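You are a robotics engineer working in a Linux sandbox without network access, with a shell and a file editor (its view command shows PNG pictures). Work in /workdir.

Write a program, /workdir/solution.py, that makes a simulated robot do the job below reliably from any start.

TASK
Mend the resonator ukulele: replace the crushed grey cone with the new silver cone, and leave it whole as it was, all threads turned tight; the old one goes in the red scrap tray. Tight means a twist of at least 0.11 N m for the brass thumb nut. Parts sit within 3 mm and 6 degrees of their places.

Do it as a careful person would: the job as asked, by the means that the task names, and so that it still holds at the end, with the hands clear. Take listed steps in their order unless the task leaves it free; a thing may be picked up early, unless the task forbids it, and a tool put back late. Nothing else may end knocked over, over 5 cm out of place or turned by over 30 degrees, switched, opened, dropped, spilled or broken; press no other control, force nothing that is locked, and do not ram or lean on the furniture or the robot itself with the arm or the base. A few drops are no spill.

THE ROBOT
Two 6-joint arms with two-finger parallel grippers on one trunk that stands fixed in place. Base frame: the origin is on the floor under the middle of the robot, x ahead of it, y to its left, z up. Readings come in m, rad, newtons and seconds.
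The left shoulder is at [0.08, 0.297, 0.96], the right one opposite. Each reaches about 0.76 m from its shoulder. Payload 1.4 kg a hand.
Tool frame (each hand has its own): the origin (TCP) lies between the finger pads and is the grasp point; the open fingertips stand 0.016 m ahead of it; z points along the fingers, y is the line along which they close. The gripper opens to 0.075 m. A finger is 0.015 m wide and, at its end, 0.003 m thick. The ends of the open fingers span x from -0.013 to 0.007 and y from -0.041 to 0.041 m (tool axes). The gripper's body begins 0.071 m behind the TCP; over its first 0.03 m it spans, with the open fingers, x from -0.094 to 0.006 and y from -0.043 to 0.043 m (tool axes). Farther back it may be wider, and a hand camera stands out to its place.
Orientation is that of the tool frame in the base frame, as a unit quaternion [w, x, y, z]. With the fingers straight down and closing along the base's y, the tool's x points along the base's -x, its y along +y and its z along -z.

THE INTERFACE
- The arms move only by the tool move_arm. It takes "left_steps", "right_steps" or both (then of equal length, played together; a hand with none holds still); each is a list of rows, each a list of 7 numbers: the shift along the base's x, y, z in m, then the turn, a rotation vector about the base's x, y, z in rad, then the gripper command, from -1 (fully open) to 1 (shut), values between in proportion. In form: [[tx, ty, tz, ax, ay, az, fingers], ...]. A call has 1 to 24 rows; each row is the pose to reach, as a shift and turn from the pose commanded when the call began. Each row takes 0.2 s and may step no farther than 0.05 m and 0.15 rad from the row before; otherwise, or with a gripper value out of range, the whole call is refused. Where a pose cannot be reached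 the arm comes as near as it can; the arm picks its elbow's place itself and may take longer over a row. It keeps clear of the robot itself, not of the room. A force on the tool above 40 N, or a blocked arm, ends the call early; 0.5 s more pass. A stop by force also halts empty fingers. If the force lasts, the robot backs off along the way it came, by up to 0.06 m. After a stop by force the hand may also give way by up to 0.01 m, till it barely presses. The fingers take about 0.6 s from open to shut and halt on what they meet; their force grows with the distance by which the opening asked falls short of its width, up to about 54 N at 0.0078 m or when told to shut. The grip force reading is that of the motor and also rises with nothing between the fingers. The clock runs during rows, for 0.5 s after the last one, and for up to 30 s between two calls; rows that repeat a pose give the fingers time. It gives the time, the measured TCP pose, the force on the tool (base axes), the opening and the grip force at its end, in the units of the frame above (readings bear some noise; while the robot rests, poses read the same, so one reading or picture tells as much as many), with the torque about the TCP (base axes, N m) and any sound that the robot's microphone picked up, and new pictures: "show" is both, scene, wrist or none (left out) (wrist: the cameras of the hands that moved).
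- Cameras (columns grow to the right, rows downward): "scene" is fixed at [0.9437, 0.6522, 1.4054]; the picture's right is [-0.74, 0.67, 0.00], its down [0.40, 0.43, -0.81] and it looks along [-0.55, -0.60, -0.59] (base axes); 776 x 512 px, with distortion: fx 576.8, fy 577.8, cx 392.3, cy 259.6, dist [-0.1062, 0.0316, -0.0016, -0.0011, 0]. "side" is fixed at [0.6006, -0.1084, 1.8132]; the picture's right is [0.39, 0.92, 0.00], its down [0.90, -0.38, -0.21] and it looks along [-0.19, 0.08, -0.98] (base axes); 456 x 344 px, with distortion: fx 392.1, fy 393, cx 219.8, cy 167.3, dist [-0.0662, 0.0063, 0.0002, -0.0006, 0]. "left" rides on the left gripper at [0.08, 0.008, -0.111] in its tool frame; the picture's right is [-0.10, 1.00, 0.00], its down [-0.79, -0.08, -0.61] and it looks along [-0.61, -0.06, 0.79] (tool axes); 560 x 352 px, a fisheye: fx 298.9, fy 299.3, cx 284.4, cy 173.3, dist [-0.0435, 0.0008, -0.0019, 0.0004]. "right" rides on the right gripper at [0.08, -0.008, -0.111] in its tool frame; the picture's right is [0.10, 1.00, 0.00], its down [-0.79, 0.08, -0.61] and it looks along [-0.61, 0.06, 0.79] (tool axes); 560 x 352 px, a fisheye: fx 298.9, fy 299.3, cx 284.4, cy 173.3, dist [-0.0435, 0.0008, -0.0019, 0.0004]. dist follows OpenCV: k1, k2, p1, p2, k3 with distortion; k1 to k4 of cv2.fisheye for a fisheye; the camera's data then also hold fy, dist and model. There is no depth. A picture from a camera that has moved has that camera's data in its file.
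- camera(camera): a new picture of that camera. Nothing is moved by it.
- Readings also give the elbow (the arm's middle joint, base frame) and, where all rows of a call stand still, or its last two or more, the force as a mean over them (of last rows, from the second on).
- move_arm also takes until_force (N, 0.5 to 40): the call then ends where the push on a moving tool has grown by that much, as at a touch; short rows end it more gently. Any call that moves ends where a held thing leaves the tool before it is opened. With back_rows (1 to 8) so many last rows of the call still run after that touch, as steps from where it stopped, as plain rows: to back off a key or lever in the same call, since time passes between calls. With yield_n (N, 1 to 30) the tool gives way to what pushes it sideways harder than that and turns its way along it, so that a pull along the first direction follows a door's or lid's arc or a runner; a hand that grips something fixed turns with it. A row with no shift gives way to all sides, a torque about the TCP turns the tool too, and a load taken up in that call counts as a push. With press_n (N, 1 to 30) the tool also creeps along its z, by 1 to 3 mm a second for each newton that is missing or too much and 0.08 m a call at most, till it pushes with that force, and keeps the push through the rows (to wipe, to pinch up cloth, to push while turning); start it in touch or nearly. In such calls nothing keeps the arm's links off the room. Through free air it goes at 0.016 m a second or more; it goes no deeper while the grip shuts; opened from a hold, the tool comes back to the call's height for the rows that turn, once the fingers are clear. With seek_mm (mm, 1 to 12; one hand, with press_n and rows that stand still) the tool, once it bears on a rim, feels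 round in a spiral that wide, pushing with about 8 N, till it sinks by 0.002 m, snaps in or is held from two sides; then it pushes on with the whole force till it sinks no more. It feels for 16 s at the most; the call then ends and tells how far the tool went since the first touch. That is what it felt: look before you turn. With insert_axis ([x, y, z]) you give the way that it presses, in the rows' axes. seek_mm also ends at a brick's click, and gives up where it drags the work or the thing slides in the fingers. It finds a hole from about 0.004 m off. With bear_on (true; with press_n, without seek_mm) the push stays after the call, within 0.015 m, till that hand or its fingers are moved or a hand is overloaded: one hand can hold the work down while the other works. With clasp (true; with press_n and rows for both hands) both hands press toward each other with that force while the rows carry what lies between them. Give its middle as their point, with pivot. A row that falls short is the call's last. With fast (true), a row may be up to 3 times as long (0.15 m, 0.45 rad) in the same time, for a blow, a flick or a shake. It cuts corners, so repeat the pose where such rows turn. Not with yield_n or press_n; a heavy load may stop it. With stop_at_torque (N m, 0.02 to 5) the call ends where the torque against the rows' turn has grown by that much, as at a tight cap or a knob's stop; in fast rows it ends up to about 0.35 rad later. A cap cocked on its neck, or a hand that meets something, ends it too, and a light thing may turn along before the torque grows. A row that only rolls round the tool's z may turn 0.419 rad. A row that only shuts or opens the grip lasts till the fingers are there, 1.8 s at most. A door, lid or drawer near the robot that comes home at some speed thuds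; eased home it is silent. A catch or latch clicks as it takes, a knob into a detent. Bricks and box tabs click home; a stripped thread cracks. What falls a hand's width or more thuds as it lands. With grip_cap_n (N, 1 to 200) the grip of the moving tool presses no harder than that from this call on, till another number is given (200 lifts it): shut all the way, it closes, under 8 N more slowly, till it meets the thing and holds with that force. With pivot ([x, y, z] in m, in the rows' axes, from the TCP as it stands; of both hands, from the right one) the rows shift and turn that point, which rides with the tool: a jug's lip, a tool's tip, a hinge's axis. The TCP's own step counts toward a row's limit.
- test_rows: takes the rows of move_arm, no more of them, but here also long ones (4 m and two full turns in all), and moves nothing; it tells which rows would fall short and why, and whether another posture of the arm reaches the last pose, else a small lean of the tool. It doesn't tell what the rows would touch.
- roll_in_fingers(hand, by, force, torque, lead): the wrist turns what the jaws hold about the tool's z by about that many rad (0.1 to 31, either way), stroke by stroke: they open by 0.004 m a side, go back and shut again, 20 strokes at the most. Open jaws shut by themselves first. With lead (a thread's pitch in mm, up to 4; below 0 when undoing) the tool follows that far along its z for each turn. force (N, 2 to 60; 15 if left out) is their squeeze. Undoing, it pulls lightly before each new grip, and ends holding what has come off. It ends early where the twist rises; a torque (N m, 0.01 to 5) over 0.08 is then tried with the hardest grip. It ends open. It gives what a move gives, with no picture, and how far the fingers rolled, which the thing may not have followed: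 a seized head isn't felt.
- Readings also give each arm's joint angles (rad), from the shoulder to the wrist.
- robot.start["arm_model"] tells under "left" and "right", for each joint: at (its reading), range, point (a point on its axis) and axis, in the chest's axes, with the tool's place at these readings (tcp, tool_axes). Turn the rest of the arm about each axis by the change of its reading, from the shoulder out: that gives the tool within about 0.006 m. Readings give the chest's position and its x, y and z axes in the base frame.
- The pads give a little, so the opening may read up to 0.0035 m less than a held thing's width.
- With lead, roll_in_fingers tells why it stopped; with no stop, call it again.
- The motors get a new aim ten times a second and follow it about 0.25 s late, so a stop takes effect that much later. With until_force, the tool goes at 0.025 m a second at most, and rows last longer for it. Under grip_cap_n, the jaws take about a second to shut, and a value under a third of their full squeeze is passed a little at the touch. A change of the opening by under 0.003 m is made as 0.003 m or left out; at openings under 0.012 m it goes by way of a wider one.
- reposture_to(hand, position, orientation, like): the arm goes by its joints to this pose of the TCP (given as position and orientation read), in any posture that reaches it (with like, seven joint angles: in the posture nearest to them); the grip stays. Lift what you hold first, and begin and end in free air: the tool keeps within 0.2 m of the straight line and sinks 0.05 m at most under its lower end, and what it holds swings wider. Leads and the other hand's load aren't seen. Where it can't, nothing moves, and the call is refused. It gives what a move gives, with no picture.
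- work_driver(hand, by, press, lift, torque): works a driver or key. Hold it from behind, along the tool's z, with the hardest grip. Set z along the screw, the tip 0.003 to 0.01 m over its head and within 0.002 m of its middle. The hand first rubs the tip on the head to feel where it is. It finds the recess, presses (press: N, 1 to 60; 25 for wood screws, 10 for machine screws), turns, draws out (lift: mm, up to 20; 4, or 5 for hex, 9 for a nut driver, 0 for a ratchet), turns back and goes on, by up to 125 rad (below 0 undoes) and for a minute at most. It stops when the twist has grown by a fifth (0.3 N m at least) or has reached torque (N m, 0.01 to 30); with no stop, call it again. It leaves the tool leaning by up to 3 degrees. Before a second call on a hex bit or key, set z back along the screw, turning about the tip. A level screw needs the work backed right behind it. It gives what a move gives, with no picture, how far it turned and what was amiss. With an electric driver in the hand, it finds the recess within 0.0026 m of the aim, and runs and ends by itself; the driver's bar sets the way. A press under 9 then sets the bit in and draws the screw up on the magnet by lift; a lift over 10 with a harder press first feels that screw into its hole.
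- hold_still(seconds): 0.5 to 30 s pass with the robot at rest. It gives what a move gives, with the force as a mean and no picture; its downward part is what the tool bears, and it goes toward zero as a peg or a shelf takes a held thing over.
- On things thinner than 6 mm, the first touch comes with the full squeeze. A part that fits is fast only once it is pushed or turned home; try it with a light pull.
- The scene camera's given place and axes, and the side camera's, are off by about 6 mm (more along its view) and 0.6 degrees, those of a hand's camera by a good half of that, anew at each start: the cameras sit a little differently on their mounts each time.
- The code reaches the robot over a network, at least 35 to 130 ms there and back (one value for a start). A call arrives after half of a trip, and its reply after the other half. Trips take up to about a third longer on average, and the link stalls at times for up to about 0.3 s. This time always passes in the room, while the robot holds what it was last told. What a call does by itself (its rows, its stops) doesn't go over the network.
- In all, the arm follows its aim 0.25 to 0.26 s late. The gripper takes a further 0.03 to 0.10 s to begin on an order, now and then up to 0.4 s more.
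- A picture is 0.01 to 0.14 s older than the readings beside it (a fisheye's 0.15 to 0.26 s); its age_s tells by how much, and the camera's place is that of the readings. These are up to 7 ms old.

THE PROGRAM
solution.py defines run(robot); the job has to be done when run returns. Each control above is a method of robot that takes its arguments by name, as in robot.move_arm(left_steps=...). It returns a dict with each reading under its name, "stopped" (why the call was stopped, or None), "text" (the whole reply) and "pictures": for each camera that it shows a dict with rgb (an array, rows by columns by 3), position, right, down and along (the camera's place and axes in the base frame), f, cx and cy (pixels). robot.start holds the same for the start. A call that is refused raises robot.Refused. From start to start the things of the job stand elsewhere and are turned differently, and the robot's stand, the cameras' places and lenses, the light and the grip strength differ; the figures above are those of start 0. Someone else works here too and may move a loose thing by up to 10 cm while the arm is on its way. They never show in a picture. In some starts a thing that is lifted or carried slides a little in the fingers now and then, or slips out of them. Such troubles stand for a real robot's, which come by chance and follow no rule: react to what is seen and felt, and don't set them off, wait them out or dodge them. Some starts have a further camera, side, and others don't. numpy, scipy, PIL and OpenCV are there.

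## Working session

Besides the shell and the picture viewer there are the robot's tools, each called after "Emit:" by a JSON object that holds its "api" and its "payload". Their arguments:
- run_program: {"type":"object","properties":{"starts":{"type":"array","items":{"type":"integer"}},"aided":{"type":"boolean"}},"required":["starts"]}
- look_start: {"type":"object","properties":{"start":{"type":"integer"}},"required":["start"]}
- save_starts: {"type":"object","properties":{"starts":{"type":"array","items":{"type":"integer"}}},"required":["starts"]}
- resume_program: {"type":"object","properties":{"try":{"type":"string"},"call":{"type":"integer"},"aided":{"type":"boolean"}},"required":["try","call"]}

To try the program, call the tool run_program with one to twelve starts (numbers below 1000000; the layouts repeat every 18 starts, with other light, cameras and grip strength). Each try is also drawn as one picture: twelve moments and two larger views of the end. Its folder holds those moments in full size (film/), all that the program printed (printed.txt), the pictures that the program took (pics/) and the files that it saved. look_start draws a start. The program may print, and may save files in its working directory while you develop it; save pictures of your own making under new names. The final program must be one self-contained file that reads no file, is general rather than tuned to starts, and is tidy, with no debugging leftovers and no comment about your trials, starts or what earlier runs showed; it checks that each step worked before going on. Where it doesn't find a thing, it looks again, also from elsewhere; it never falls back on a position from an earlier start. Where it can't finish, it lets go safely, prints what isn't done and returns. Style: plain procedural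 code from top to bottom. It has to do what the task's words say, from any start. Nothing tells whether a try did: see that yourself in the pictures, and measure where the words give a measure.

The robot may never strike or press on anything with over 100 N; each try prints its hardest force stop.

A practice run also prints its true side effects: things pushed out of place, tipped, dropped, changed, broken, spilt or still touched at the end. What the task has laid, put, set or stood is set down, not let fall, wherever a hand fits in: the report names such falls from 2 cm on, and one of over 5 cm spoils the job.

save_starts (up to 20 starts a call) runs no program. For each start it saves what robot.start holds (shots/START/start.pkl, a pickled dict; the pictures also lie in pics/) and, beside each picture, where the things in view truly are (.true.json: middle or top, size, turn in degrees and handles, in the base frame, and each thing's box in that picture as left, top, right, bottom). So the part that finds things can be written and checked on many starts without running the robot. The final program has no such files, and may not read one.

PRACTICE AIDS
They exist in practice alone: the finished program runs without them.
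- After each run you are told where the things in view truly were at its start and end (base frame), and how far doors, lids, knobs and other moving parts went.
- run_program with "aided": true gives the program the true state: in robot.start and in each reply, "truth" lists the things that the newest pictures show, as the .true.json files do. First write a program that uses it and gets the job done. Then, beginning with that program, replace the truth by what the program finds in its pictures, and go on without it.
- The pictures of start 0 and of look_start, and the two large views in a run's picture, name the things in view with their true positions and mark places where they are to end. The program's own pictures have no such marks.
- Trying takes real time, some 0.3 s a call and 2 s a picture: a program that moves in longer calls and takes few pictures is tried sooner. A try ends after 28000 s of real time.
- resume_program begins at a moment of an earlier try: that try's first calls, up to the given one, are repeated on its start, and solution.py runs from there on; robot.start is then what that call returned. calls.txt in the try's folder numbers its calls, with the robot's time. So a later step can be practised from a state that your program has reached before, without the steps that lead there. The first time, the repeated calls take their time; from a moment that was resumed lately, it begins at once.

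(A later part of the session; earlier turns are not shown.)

Emit:
{"api": "run_program", "payload": {"starts": [188,192,198,199,200,201,202,203,204,208,211,215]}}

```text
start 188: the program ran to its end; ended at 1132 s after 456 calls; force stops 0; side effects: none; picture: runs/049_start188/film.png
truly, at the start (base frame, m): teal resonator ukulele body middle [0.455, 0.149, 0.774], turned -126.0 degrees; new silver cone middle [0.34, 0.413, 0.759], turned -90.0 degrees; round wooden bridge middle [0.477, 0.179, 0.813], turned -126.0 degrees; silver cover plate middle [0.477, 0.179, 0.813], turned -126.0 degrees; brass thumb nut middle [0.526, 0.248, 0.805], turned -126.0 degrees; brass thumb nut middle [0.497, 0.097, 0.805], turned -126.0 degrees; brass thumb nut middle [0.392, 0.173, 0.805], turned -126.0 degrees; crushed grey cone middle [0.477, 0.179, 0.792], turned -126.0 degrees; scrap top [0.278, -0.208, 0.744], turned -78.0 degrees; red scrap tray middle [0.278, -0.208, 0.754], turned -78.0 degrees; brass baseplate middle [0.45, -0.152, 0.747], turned -90.0 degrees; wound coil middle [0.535, -0.142, 0.746], turned -90.0 degrees; wound coil middle [0.593, -0.142, 0.746], turned -90.0 degrees
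truly, at the end (base frame, m): teal resonator ukulele body middle [0.454, 0.149, 0.774], turned -126.0 degrees; new silver cone middle [0.476, 0.179, 0.792], turned -125.0 degrees; round wooden bridge middle [0.475, 0.18, 0.813], turned -126.0 degrees; silver cover plate middle [0.476, 0.179, 0.813], turned -126.0 degrees; brass thumb nut middle [0.526, 0.248, 0.805], turned -44.0 degrees; brass thumb nut middle [0.497, 0.097, 0.805], turned -60.0 degrees; brass thumb nut middle [0.391, 0.173, 0.805], turned -98.0 degrees; crushed grey cone middle [0.27, -0.203, 0.762], turned -176.0 degrees; scrap top [0.278, -0.208, 0.744], turned -78.0 degrees; steel pole piece middle [0.434, -0.441, 0.759], turned -90.0 degrees; steel pole piece middle [0.434, -0.475, 0.759], turned -90.0 degrees; steel pole piece middle [0.434, -0.509, 0.759], turned -90.0 degrees; steel pole piece middle [0.434, -0.543, 0.759], turned -90.0 degrees; pole block middle [0.452, -0.492, 0.747], turned -90.0 degrees; steel pole piece middle [0.47, -0.441, 0.759], turned -90.0 degrees; steel pole piece middle [0.47, -0.475, 0.759], turned -90.0 degrees

start 192: the program ran to its end; ended at 1150 s after 455 calls; force stops 0; side effects: none; picture: runs/049_start192/film.png
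truly, at the start (base frame, m): teal resonator ukulele body middle [0.451, 0.112, 0.774], turned -55.0 degrees; new silver cone middle [0.238, 0.243, 0.759], turned -45.0 degrees; round wooden bridge middle [0.429, 0.143, 0.813], turned -55.0 degrees; silver cover plate middle [0.429, 0.143, 0.813], turned -55.0 degrees; brass thumb nut middle [0.38, 0.212, 0.805], turned -55.0 degrees; brass thumb nut middle [0.514, 0.135, 0.805], turned -55.0 degrees; brass thumb nut middle [0.408, 0.06, 0.805], turned -55.0 degrees; crushed grey cone middle [0.429, 0.143, 0.792], turned -55.0 degrees; scrap top [0.593, -0.19, 0.744], turned -60.0 degrees; polishing cloth middle [0.293, 0.406, 0.76], its own corners [[0.328, 0.383, 0.741], [0.331, 0.473, 0.741], [0.35, 0.379, 0.765], [0.182, 0.344, 0.741]], 22% lying open; wax tin middle [0.458, 0.518, 0.76], turned -45.0 degrees; white spray cap middle [0.398, 0.578, 0.759], turned -45.0 degrees; red scrap tray middle [0.593, -0.19, 0.754], turned -60.0 degrees; lemon oil middle [0.521, 0.575, 0.778], turned -45.0 degrees; black tone knob middle [0.117, 0.573, 0.756], turned -45.0 degrees
truly, at the end (base frame, m): teal resonator ukulele body middle [0.452, 0.111, 0.774], turned -54.0 degrees; new silver cone middle [0.429, 0.141, 0.792], turned 11.0 degrees; round wooden bridge middle [0.429, 0.141, 0.813], turned -54.0 degrees; silver cover plate middle [0.431, 0.141, 0.813], turned -54.0 degrees; brass thumb nut middle [0.38, 0.21, 0.805], turned 21.0 degrees; brass thumb nut middle [0.514, 0.134, 0.805], turned -106.0 degrees; brass thumb nut middle [0.408, 0.059, 0.805], turned -83.0 degrees; crushed grey cone middle [0.585, -0.195, 0.762], turned -93.0 degrees; scrap top [0.593, -0.19, 0.744], turned -60.0 degrees;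 polishing cloth middle [0.293, 0.406, 0.76], its own corners [[0.328, 0.383, 0.741], [0.331, 0.473, 0.741], [0.35, 0.379, 0.765], [0.183, 0.344, 0.741]], 22% lying open; white spray cap middle [0.398, 0.578, 0.759], turned -45.0 degrees; wax tin middle [0.458, 0.518, 0.76], turned -45.0 degrees; black tone knob middle [0.117, 0.573, 0.756], turned -45.0 degrees; knurled cap nut middle [0.163, 0.615, 0.754], turned -45.0 degrees; knurled cap nut middle [0.205, 0.658, 0.754], turned -45.0 degrees; polish spray middle [0.458, 0.638, 0.791], turned -45.0 degrees

start 198: the program ran to its end; ended at 1356 s after 535 calls; force stops 0; side effects: none; picture: runs/049_start198/film.png
truly, at the start (base frame, m): teal resonator ukulele body middle [0.509, 0.166, 0.774], turned -92.0 degrees; new silver cone middle [0.528, 0.403, 0.758], turned -91.0 degrees; round wooden bridge middle [0.51, 0.203, 0.813], turned -92.0 degrees; silver cover plate middle [0.51, 0.203, 0.813], turned -92.0 degrees; brass thumb nut middle [0.513, 0.288, 0.805], turned -92.0 degrees; brass thumb nut middle [0.573, 0.146, 0.805], turned -92.0 degrees; brass thumb nut middle [0.443, 0.151, 0.805], turned -92.0 degrees; crushed grey cone middle [0.51, 0.203, 0.792], turned -92.0 degrees; scrap top [0.479, -0.241, 0.744], turned -90.0 degrees; red scrap tray middle [0.479, -0.241, 0.754], turned -90.0 degrees
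truly, at the end (base frame, m): teal resonator ukulele body middle [0.51, 0.165, 0.774], turned -92.0 degrees; new silver cone middle [0.511, 0.202, 0.792], turned -117.0 degrees; round wooden bridge middle [0.511, 0.202, 0.813], turned -94.0 degrees; silver cover plate middle [0.511, 0.201, 0.813], turned -92.0 degrees; brass thumb nut middle [0.515, 0.287, 0.805], turned -88.0 degrees; brass thumb nut middle [0.574, 0.145, 0.805], turned -13.0 degrees; brass thumb nut middle [0.444, 0.15, 0.805], turned -110.0 degrees; crushed grey cone middle [0.474, -0.254, 0.762], turned -129.0 degrees; scrap top [0.479, -0.241, 0.744], turned -90.0 degrees; red scrap tray middle [0.479, -0.241, 0.754], turned -90.0 degrees; steel pole piece middle [0.634, -0.441, 0.759], turned -90.0 degrees; steel pole piece middle [0.634, -0.475, 0.759], turned -90.0 degrees; steel pole piece middle [0.634, -0.509, 0.759], turned -90.0 degrees; steel pole piece middle [0.634, -0.543, 0.759], turned -90.0 degrees; pole block middle [0.652, -0.492, 0.747], turned -90.0 degrees; steel pole piece middle [0.67, -0.441, 0.759], turned -90.0 degrees

start 199: the program ran to its end; ended at 1153 s after 450 calls; force stops 0; side effects: none; picture: runs/049_start199/film.png
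truly, at the start (base frame, m): teal resonator ukulele body middle [0.485, 0.203, 0.774], turned -64.0 degrees; new silver cone middle [0.229, 0.313, 0.759], turned -42.0 degrees; round wooden bridge middle [0.468, 0.237, 0.813], turned -64.0 degrees; silver cover plate middle [0.468, 0.236, 0.813], turned -64.0 degrees; brass thumb nut middle [0.431, 0.313, 0.805], turned -64.0 degrees; brass thumb nut middle [0.55, 0.216, 0.805], turned -64.0 degrees; brass thumb nut middle [0.433, 0.159, 0.805], turned -64.0 degrees; crushed grey cone middle [0.468, 0.236, 0.792], turned -64.0 degrees; scrap top [0.603, -0.118, 0.744], turned -41.0 degrees; polishing cloth middle [0.293, 0.477, 0.76], its own corners [[0.328, 0.454, 0.741], [0.331, 0.543, 0.741], [0.35, 0.45, 0.765], [0.182, 0.414, 0.741]], 22% lying open; wax tin middle [0.458, 0.589, 0.76], turned -45.0 degrees; red scrap tray middle [0.603, -0.118, 0.754], turned -41.0 degrees; white spray cap middle [0.398, 0.649, 0.759], turned -45.0 degrees; black tone knob middle [0.117, 0.643, 0.756], turned -45.0 degrees
truly, at the end (base frame, m): teal resonator ukulele body middle [0.486, 0.202, 0.774], turned -64.0 degrees; new silver cone middle [0.47, 0.235, 0.792], turned 21.0 degrees; round wooden bridge middle [0.469, 0.235, 0.813], turned -65.0 degrees; silver cover plate middle [0.47, 0.235, 0.813], turned -64.0 degrees; brass thumb nut middle [0.432, 0.312, 0.805], turned -2.0 degrees; brass thumb nut middle [0.552, 0.215, 0.805], turned -79.0 degrees; brass thumb nut middle [0.434, 0.158, 0.805], turned 1.0 degrees; crushed grey cone middle [0.598, -0.116, 0.762], turned -92.0 degrees; scrap top [0.603, -0.118, 0.744], turned -41.0 degrees; polishing cloth middle [0.293, 0.476, 0.76], its own corners [[0.328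, 0.454, 0.741], [0.331, 0.543, 0.741], [0.35, 0.45, 0.765], [0.183, 0.412, 0.741]], 22% lying open; black tone knob middle [0.117, 0.643, 0.756], turned -45.0 degrees; white spray cap middle [0.398, 0.649, 0.759], turned -45.0 degrees; wax tin middle [0.458, 0.589, 0.76], turned -45.0 degrees; knurled cap nut middle [0.163, 0.686, 0.754], turned -45.0 degrees; knurled cap nut middle [0.205, 0.728, 0.754], turned -45.0 degrees; gold volume knob middle [0.076, 0.684, 0.756], turned -45.0 degrees

start 200: the program ran to its end; ended at 1092 s after 427 calls; force stops 0; side effects: none; picture: runs/049_start200/film.png
truly, at the start (base frame, m): teal resonator ukulele body middle [0.372, 0.068, 0.774], turned -92.0 degrees; new silver cone middle [0.311, 0.325, 0.758], turned -91.0 degrees; round wooden bridge middle [0.374, 0.106, 0.813], turned -92.0 degrees; silver cover plate middle [0.374, 0.106, 0.813], turned -92.0 degrees; brass thumb nut middle [0.377, 0.191, 0.805], turned -92.0 degrees; brass thumb nut middle [0.436, 0.048, 0.805], turned -92.0 degrees; brass thumb nut middle [0.306, 0.054, 0.805], turned -92.0 degrees; crushed grey cone middle [0.374, 0.106, 0.792], turned -92.0 degrees; scrap top [0.323, -0.22, 0.744], turned -94.0 degrees; red scrap tray middle [0.323, -0.22, 0.754], turned -94.0 degrees; polishing cloth middle [0.544, 0.43, 0.76], its own corners [[0.553, 0.39, 0.741], [0.618, 0.45, 0.741], [0.565, 0.371, 0.765], [0.422, 0.464, 0.741]], 22% lying open; brass baseplate middle [0.5, -0.202, 0.747], turned -90.0 degrees; wound coil middle [0.585, -0.192, 0.746], turned -90.0 degrees
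truly, at the end (base frame, m): teal resonator ukulele body middle [0.372, 0.068, 0.774], turned -92.0 degrees; new silver cone middle [0.373, 0.104, 0.792], turned -130.0 degrees; round wooden bridge middle [0.373, 0.104, 0.813], turned -92.0 degrees; silver cover plate middle [0.374, 0.104, 0.813], turned -92.0 degrees; brass thumb nut middle [0.377, 0.19, 0.805], turned -21.0 degrees; brass thumb nut middle [0.437, 0.048, 0.805], turned -72.0 degrees; brass thumb nut middle [0.306, 0.053, 0.805], turned -38.0 degrees; crushed grey cone middle [0.319, -0.216, 0.762], turned -125.0 degrees; scrap top [0.323, -0.22, 0.744], turned -94.0 degrees; steel pole piece middle [0.484, -0.491, 0.759], turned -90.0 degrees; steel pole piece middle [0.484, -0.525, 0.759], turned -90.0 degrees; steel pole piece middle [0.484, -0.559, 0.759], turned -90.0 degrees; red scrap tray middle [0.323, -0.22, 0.754], turned -94.0 degrees; steel pole piece middle [0.484, -0.593, 0.759], turned -90.0 degrees; steel pole piece middle [0.52, -0.491, 0.759], turned -90.0 degrees; pole block middle [0.502, -0.542, 0.747], turned -90.0 degrees

start 201: the program ran to its end; ended at 1296 s after 498 calls; force stops 0; side effects: none; picture: runs/049_start201/film.png
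truly, at the start (base frame, m): teal resonator ukulele body middle [0.456, 0.108, 0.774], turned -81.0 degrees; new silver cone middle [0.311, 0.375, 0.758], turned -96.0 degrees; round wooden bridge middle [0.45, 0.145, 0.813], turned -81.0 degrees; silver cover plate middle [0.45, 0.145, 0.813], turned -81.0 degrees; brass thumb nut middle [0.437, 0.229, 0.805], turned -81.0 degrees; brass thumb nut middle [0.523, 0.101, 0.805], turned -81.0 degrees; brass thumb nut middle [0.394, 0.082, 0.805], turned -81.0 degrees; crushed grey cone middle [0.45, 0.145, 0.792], turned -81.0 degrees; scrap top [0.32, -0.267, 0.744], turned -82.0 degrees; red scrap tray middle [0.32, -0.267, 0.754], turned -82.0 degrees; brass baseplate middle [0.5, -0.202, 0.747], turned -90.0 degrees; polishing cloth middle [0.544, 0.43, 0.76], its own corners [[0.553, 0.39, 0.741], [0.618, 0.45, 0.741], [0.565, 0.371, 0.765], [0.422, 0.464, 0.741]], 22% lying open; wound coil middle [0.585, -0.192, 0.746], turned -90.0 degrees
truly, at the end (base frame, m): teal resonator ukulele body middle [0.456, 0.108, 0.774], turned -82.0 degrees; new silver cone middle [0.452, 0.144, 0.792], turned -126.0 degrees; round wooden bridge middle [0.453, 0.144, 0.813], turned -80.0 degrees; silver cover plate middle [0.451, 0.145, 0.813], turned -82.0 degrees; brass thumb nut middle [0.438, 0.229, 0.805], turned -14.0 degrees; brass thumb nut middle [0.523, 0.101, 0.805], turned -24.0 degrees; brass thumb nut middle [0.394, 0.082, 0.805], turned 62.0 degrees; crushed grey cone middle [0.324, -0.266, 0.762], turned -104.0 degrees; scrap top [0.325, -0.266, 0.744], turned -82.0 degrees; red scrap tray middle [0.325, -0.266, 0.754], turned -82.0 degrees; steel pole piece middle [0.484, -0.491, 0.759], turned -90.0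 degrees; steel pole piece middle [0.484, -0.525, 0.759], turned -90.0 degrees; steel pole piece middle [0.484, -0.559, 0.759], turned -90.0 degrees; steel pole piece middle [0.52, -0.491, 0.759], turned -90.0 degrees; steel pole piece middle [0.484, -0.593, 0.759], turned -90.0 degrees; pole block middle [0.502, -0.542, 0.747], turned -90.0 degrees

start 202: the program ran to its end; ended at 1137 s after 450 calls; force stops 0; side effects: none; picture: runs/049_start202/film.png
truly, at the start (base frame, m): teal resonator ukulele body middle [0.451, 0.112, 0.774], turned -98.0 degrees; new silver cone middle [0.49, 0.363, 0.759], turned -90.0 degrees; round wooden bridge middle [0.456, 0.149, 0.813], turned -98.0 degrees; silver cover plate middle [0.456, 0.149, 0.813], turned -98.0 degrees; brass thumb nut middle [0.468, 0.234, 0.805], turned -98.0 degrees; brass thumb nut middle [0.513, 0.086, 0.805], turned -98.0 degrees; brass thumb nut middle [0.384, 0.104, 0.805], turned -98.0 degrees; crushed grey cone middle [0.456, 0.149, 0.792], turned -98.0 degrees; scrap top [0.424, -0.226, 0.744], turned -80.0 degrees; red scrap tray middle [0.424, -0.226, 0.754], turned -80.0 degrees; brass baseplate middle [0.6, -0.202, 0.747], turned -90.0 degrees
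truly, at the end (base frame, m): teal resonator ukulele body middle [0.452, 0.112, 0.774], turned -98.0 degrees; new silver cone middle [0.457, 0.15, 0.792], turned -122.0 degrees; round wooden bridge middle [0.457, 0.15, 0.813], turned -98.0 degrees; silver cover plate middle [0.456, 0.149, 0.813], turned -98.0 degrees; brass thumb nut middle [0.469, 0.234, 0.805], turned -44.0 degrees; brass thumb nut middle [0.514, 0.086, 0.805], turned -24.0 degrees; brass thumb nut middle [0.385, 0.105, 0.805], turned 109.0 degrees; crushed grey cone middle [0.422, -0.227, 0.762], turned -136.0 degrees; scrap top [0.424, -0.226, 0.744], turned -80.0 degrees; red scrap tray middle [0.424, -0.226, 0.754], turned -80.0 degrees; steel pole piece middle [0.584, -0.491, 0.759], turned -90.0 degrees; steel pole piece middle [0.584, -0.525, 0.759], turned -90.0 degrees; steel pole piece middle [0.584, -0.559, 0.759], turned -90.0 degrees; steel pole piece middle [0.584, -0.593, 0.759], turned -90.0 degrees; pole block middle [0.602, -0.542, 0.747], turned -90.0 degrees; steel pole piece middle [0.62, -0.491, 0.759], turned -90.0 degrees

start 203: the program ran to its end; ended at 1451 s after 552 calls; force stops 0; side effects: none; picture: runs/049_start203/film.png
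truly, at the start (base frame, m): teal resonator ukulele body middle [0.48, 0.099, 0.774], turned -120.0 degrees; new silver cone middle [0.49, 0.363, 0.759], turned -90.0 degrees; round wooden bridge middle [0.499, 0.131, 0.813], turned -120.0 degrees; silver cover plate middle [0.499, 0.131, 0.813], turned -120.0 degrees; brass thumb nut middle [0.541, 0.205, 0.805], turned -120.0 degrees; brass thumb nut middle [0.527, 0.051, 0.805], turned -120.0 degrees; brass thumb nut middle [0.415, 0.117, 0.805], turned -120.0 degrees; crushed grey cone middle [0.499, 0.131, 0.792], turned -120.0 degrees; scrap top [0.44, -0.285, 0.744], turned -87.0 degrees; red scrap tray middle [0.44, -0.285, 0.754], turned -87.0 degrees; brass baseplate middle [0.6, -0.202, 0.747], turned -90.0 degrees
truly, at the end (base frame, m): teal resonator ukulele body middle [0.479, 0.099, 0.774], turned -120.0 degrees; new silver cone middle [0.499, 0.132, 0.792], turned -124.0 degrees; round wooden bridge middle [0.498, 0.133, 0.813], turned -121.0 degrees; silver cover plate middle [0.497, 0.132, 0.813], turned -120.0 degrees; brass thumb nut middle [0.541, 0.205, 0.805], turned -57.0 degrees; brass thumb nut middle [0.527, 0.052, 0.805], turned -142.0 degrees; brass thumb nut middle [0.414, 0.117, 0.805], turned 72.0 degrees; crushed grey cone middle [0.436, -0.291, 0.762], turned -164.0 degrees; scrap top [0.44, -0.285, 0.744], turned -87.0 degrees; red scrap tray middle [0.44, -0.285, 0.754], turned -87.0 degrees; steel pole piece middle [0.584, -0.491, 0.759], turned -90.0 degrees; steel pole piece middle [0.584, -0.525, 0.759], turned -90.0 degrees; steel pole piece middle [0.584, -0.559, 0.759], turned -90.0 degrees; steel pole piece middle [0.584, -0.593, 0.759], turned -90.0 degrees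; pole block middle [0.602, -0.543, 0.747], turned -90.0 degrees; steel pole piece middle [0.62, -0.491, 0.759], turned -90.0 degrees

start 204: the program ran to its end; ended at 1255 s after 476 calls; force stops 0; side effects: none; picture: runs/049_start204/film.png
truly, at the start (base frame, m): teal resonator ukulele body middle [0.422, 0.066, 0.774], turned -60.0 degrees; new silver cone middle [0.267, 0.285, 0.759], turned -45.0 degrees; round wooden bridge middle [0.403, 0.098, 0.813], turned -60.0 degrees; silver cover plate middle [0.403, 0.098, 0.813], turned -60.0 degrees; brass thumb nut middle [0.36, 0.172, 0.805], turned -60.0 degrees; brass thumb nut middle [0.487, 0.084, 0.805], turned -60.0 degrees; brass thumb nut middle [0.375, 0.018, 0.805], turned -60.0 degrees; crushed grey cone middle [0.403, 0.098, 0.792], turned -60.0 degrees; scrap top [0.629, -0.155, 0.744], turned -58.0 degrees; polishing cloth middle [0.329, 0.441, 0.76], its own corners [[0.363, 0.419, 0.741], [0.367, 0.508, 0.741], [0.385, 0.414, 0.765], [0.218, 0.379, 0.741]], 22% lying open; red scrap tray middle [0.629, -0.155, 0.754], turned -58.0 degrees
truly, at the end (base frame, m): teal resonator ukulele body middle [0.422, 0.066, 0.774], turned -60.0 degrees; new silver cone middle [0.404, 0.098, 0.792], turned -35.0 degrees; round wooden bridge middle [0.403, 0.099, 0.813], turned -59.0 degrees; silver cover plate middle [0.404, 0.099, 0.813], turned -60.0 degrees; brass thumb nut middle [0.361, 0.172, 0.805], turned 25.0 degrees; brass thumb nut middle [0.487, 0.084, 0.805], turned -22.0 degrees; brass thumb nut middle [0.375, 0.019, 0.805], turned 8.0 degrees; crushed grey cone middle [0.623, -0.158, 0.762], turned -95.0 degrees; scrap top [0.629, -0.155, 0.744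], turned -58.0 degrees; polishing cloth middle [0.329, 0.441, 0.76], its own corners [[0.363, 0.419, 0.741], [0.367, 0.508, 0.741], [0.385, 0.415, 0.765], [0.218, 0.38, 0.741]], 22% lying open; wooden care box middle [0.521, 0.637, 0.755], turned -45.0 degrees

start 208: the program ran to its end; ended at 1076 s after 431 calls; force stops 0; side effects: none; picture: runs/049_start208/film.png
truly, at the start (base frame, m): teal resonator ukulele body middle [0.366, 0.102, 0.774], turned -74.0 degrees; new silver cone middle [0.325, 0.389, 0.758], turned -98.0 degrees; round wooden bridge middle [0.356, 0.138, 0.813], turned -74.0 degrees; silver cover plate middle [0.356, 0.138, 0.813], turned -74.0 degrees; brass thumb nut middle [0.332, 0.22, 0.805], turned -74.0 degrees; brass thumb nut middle [0.434, 0.104, 0.805], turned -74.0 degrees; brass thumb nut middle [0.309, 0.067, 0.805], turned -74.0 degrees; crushed grey cone middle [0.356, 0.138, 0.792], turned -74.0 degrees; scrap top [0.345, -0.202, 0.744], turned -89.0 degrees; red scrap tray middle [0.345, -0.202, 0.754], turned -89.0 degrees; polishing cloth middle [0.544, 0.43, 0.76], its own corners [[0.553, 0.39, 0.741], [0.618, 0.45, 0.741], [0.565, 0.371, 0.765], [0.422, 0.464, 0.741]], 22% lying open; brass baseplate middle [0.5, -0.202, 0.747], turned -90.0 degrees; wound coil middle [0.585, -0.192, 0.746], turned -90.0 degrees
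truly, at the end (base frame, m): teal resonator ukulele body middle [0.368, 0.101, 0.774], turned -74.0 degrees; new silver cone middle [0.357, 0.137, 0.792], turned -149.0 degrees; round wooden bridge middle [0.357, 0.137, 0.813], turned -74.0 degrees; silver cover plate middle [0.358, 0.137, 0.813], turned -74.0 degrees; brass thumb nut middle [0.334, 0.219, 0.805], turned -65.0 degrees; brass thumb nut middle [0.435, 0.103, 0.805], turned -8.0 degrees; brass thumb nut middle [0.31, 0.067, 0.805], turned 142.0 degrees; crushed grey cone middle [0.341, -0.202, 0.762], turned -107.0 degrees; scrap top [0.345, -0.202, 0.744], turned -89.0 degrees; steel pole piece middle [0.484, -0.491, 0.759], turned -90.0 degrees; steel pole piece middle [0.484, -0.525, 0.759], turned -90.0 degrees; steel pole piece middle [0.484, -0.559, 0.759], turned -90.0 degrees; steel pole piece middle [0.52, -0.491, 0.759], turned -90.0 degrees; steel pole piece middle [0.484, -0.593, 0.759], turned -90.0 degrees; pole block middle [0.502, -0.542, 0.747], turned -90.0 degrees; steel pole piece middle [0.52, -0.525, 0.759], turned -90.0 degrees

start 211: the program ran to its end; ended at 1181 s after 477 calls; force stops 0; side effects: none; picture: runs/049_start211/film.png
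truly, at the start (base frame, m): teal resonator ukulele body middle [0.484, 0.053, 0.774], turned -54.0 degrees; new silver cone middle [0.324, 0.266, 0.758], turned -46.0 degrees; round wooden bridge middle [0.462, 0.083, 0.813], turned -54.0 degrees; silver cover plate middle [0.462, 0.083, 0.813], turned -54.0 degrees; brass thumb nut middle [0.413, 0.152, 0.805], turned -54.0 degrees; brass thumb nut middle [0.547, 0.077, 0.805], turned -54.0 degrees; brass thumb nut middle [0.441, 0.001, 0.805], turned -54.0 degrees; crushed grey cone middle [0.462, 0.083, 0.792], turned -54.0 degrees; scrap top [0.757, -0.21, 0.744], turned -35.0 degrees; polishing cloth middle [0.399, 0.441, 0.76], its own corners [[0.434, 0.419, 0.741], [0.437, 0.508, 0.741], [0.456, 0.414, 0.765], [0.289, 0.379, 0.741]], 22% lying open
truly, at the end (base frame, m): teal resonator ukulele body middle [0.485, 0.053, 0.774], turned -54.0 degrees; new silver cone middle [0.462, 0.083, 0.792], turned -68.0 degrees; round wooden bridge middle [0.462, 0.082, 0.813], turned -54.0 degrees; silver cover plate middle [0.462, 0.083, 0.813], turned -54.0 degrees; brass thumb nut middle [0.413, 0.152, 0.805], turned -61.0 degrees; brass thumb nut middle [0.547, 0.077, 0.805], turned 102.0 degrees; brass thumb nut middle [0.442, 0.001, 0.805], turned 7.0 degrees; crushed grey cone middle [0.75, -0.213, 0.762], turned -91.0 degrees; scrap top [0.757, -0.21, 0.744], turned -35.0 degrees; polishing cloth middle [0.399, 0.441, 0.76], its own corners [[0.434, 0.419, 0.741], [0.437, 0.508, 0.741], [0.456, 0.415, 0.765], [0.289, 0.379, 0.741]], 22% lying open; white spray cap middle [0.504, 0.613, 0.759], turned -45.0 degrees; wax tin middle [0.564, 0.553, 0.76], turned -45.0 degrees; polish spray middle [0.564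, 0.674, 0.791], turned -45.0 degrees; wooden care box middle [0.592, 0.637, 0.755], turned -45.0 degrees

start 215: the program ran to its end; ended at 1207 s after 466 calls; force stops 0; side effects: none; picture: runs/049_start215/film.png
truly, at the start (base frame, m): teal resonator ukulele body middle [0.406, 0.127, 0.774], turned -19.0 degrees; new silver cone middle [0.231, 0.32, 0.759], turned -45.0 degrees; round wooden bridge middle [0.371, 0.139, 0.813], turned -19.0 degrees; silver cover plate middle [0.371, 0.139, 0.813], turned -19.0 degrees; brass thumb nut middle [0.291, 0.168, 0.805], turned -19.0 degrees; brass thumb nut middle [0.444, 0.182, 0.805], turned -19.0 degrees; brass thumb nut middle [0.401, 0.06, 0.805], turned -19.0 degrees; crushed grey cone middle [0.371, 0.139, 0.792], turned -19.0 degrees; scrap top [0.578, -0.113, 0.744], turned -41.0 degrees; polishing cloth middle [0.293, 0.476, 0.76], its own corners [[0.328, 0.454, 0.741], [0.331, 0.543, 0.741], [0.35, 0.45, 0.765], [0.182, 0.414, 0.741]], 22% lying open; red scrap tray middle [0.578, -0.113, 0.754], turned -41.0 degrees; wax tin middle [0.458, 0.589, 0.76], turned -45.0 degrees
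truly, at the end (base frame, m): teal resonator ukulele body middle [0.406, 0.127, 0.774], turned -20.0 degrees; new silver cone middle [0.372, 0.138, 0.792], turned -157.0 degrees; round wooden bridge middle [0.372, 0.138, 0.813], turned -20.0 degrees; silver cover plate middle [0.371, 0.138, 0.813], turned -20.0 degrees; brass thumb nut middle [0.291, 0.169, 0.805], turned 32.0 degrees; brass thumb nut middle [0.445, 0.182, 0.805], turned -14.0 degrees; brass thumb nut middle [0.4, 0.059, 0.805], turned -173.0 degrees; crushed grey cone middle [0.571, -0.115, 0.762], turned -54.0 degrees; scrap top [0.578, -0.113, 0.744], turned -41.0 degrees; polishing cloth middle [0.294, 0.474, 0.76], its own corners [[0.328, 0.454, 0.741], [0.331, 0.543, 0.741], [0.351, 0.45, 0.761], [0.185, 0.405, 0.741]], 22% lying open; wax tin middle [0.458, 0.589, 0.76], turned -45.0 degrees; white spray cap middle [0.398, 0.649, 0.759], turned -45.0 degrees; black tone knob middle [0.117, 0.643, 0.756], turned -45.0 degrees; knurled cap nut middle [0.163, 0.686, 0.754], turned -45.0 degrees; knurled cap nut middle [0.205, 0.728, 0.754], turned -45.0 degrees; gold volume knob middle [0.076, 0.684, 0.756], turned -45.0 degrees
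```

```bash
cd /workdir && cmp solution.py final_049.py && echo same && wc -l solution.py && python3 -m py_compile solution.py && ls runs | grep 049 && grep -nE "open\(|pickle|np\.load|imread|imwrite|truth" solution.py; for s in 188 192 198 199 200 201 202 203 204 208 211 215; do echo "== $s"; cat runs/049_start$s/printed.txt | head -40; done
```

```text
same
1758 solution.py
049_start188
049_start192
049_start198
049_start199
049_start200
049_start201
049_start202
049_start203
049_start204
049_start208
049_start211
049_start215
== 188
== 192
== 198
== 199
== 200
== 201
== 202
== 203
== 204
== 208
== 211
== 215
```

View /workdir/runs/049_start203/film.png

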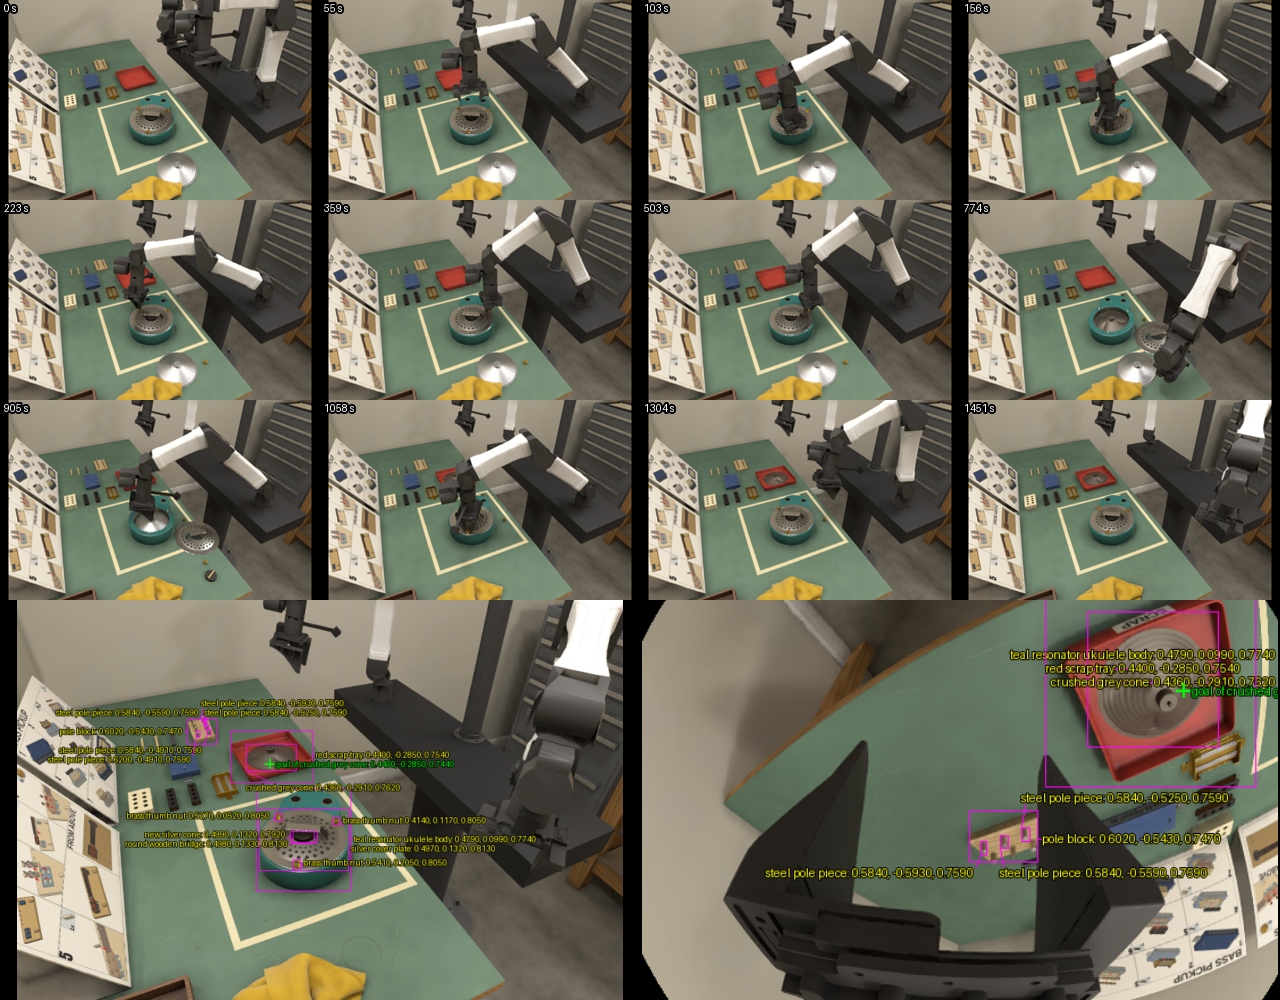

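```bash
cd /workdir && ls runs/049_start203; head -c 1500 runs/049_start203/calls.txt; echo; for s in 188 192 198 199 200 201 202 203 204 208 211 215; do echo "== $s: $(wc -l < runs/049_start$s/calls.txt)"; grep -niE "slip|thud|left the|leaves|lost|fell|drop|crack|block" runs/049_start$s/calls.txt | cut -c1-260 | head -8; done
```

```text
calls.txt
film
film.png
pics
printed.txt
solution.py
1 3.0 s move_arm
2 5.2 s move_arm
3 6.3 s move_arm
4 6.4 s camera
5 6.5 s camera
6 13.7 s move_arm
7 23.4 s move_arm
8 26.4 s move_arm
9 28.8 s move_arm
10 31.4 s move_arm
11 55.0 s move_arm
12 58.0 s move_arm
13 60.2 s move_arm
14 62.4 s move_arm
15 67.0 s move_arm
16 68.5 s move_arm
17 70.7 s move_arm
18 72.9 s move_arm
19 73.0 s camera
20 73.0 s camera
21 77.2 s move_arm
22 79.5 s move_arm
23 81.0 s move_arm
24 83.7 s move_arm
25 84.9 s move_arm
26 85.8 s move_arm
27 89.4 s move_arm
28 94.0 s move_arm
29 98.5 s move_arm
30 103.3 s move_arm
31 107.9 s move_arm
32 112.5 s move_arm
33 117.1 s move_arm
34 121.7 s move_arm
35 126.3 s move_arm
36 127.6 s move_arm
37 128.4 s move_arm
38 132.3 s move_arm
39 133.4 s move_arm
40 134.3 s move_arm
41 139.2 s move_arm
42 143.8 s move_arm
43 146.3 s move_arm
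44 147.7 s move_arm
45 152.3 s move_arm
46 156.2 s move_arm
47 160.8 s move_arm
48 163.3 s move_arm
49 164.7 s move_arm
50 169.3 s move_arm
51 173.1 s move_arm
52 177.7 s move_arm
53 180.3 s move_arm
54 181.6 s move_arm
55 182.8 s move_arm
56 183.5 s move_arm
57 187.5 s move_arm
58 188.7 s move_arm
59 189.7 s move_arm
60 190.6 s move_arm
61 192.0 s move_arm
62 193.6 s move_arm
63 197.0 s move_arm
64 198.6 s move_arm
65 200.0 s move_arm
66 201.5 s move_arm
67 204.7 s move_arm
68 206.9 s move_arm
69 207.9 s move_arm
70 208.9 s move_arm
71 212.1 s move_arm
72 215.8 s move_arm
73 219.6 s move_arm
74 223.4 s move_arm
75 227.2 s move_arm
76 231.0 s move_arm
77 234.7 s move_arm
78 238.6 s 
== 188: 456
== 192: 455
== 198: 535
== 199: 450
== 200: 427
== 201: 498
== 202: 450
== 203: 552
== 204: 476
== 208: 431
== 211: 477
== 215: 466
```

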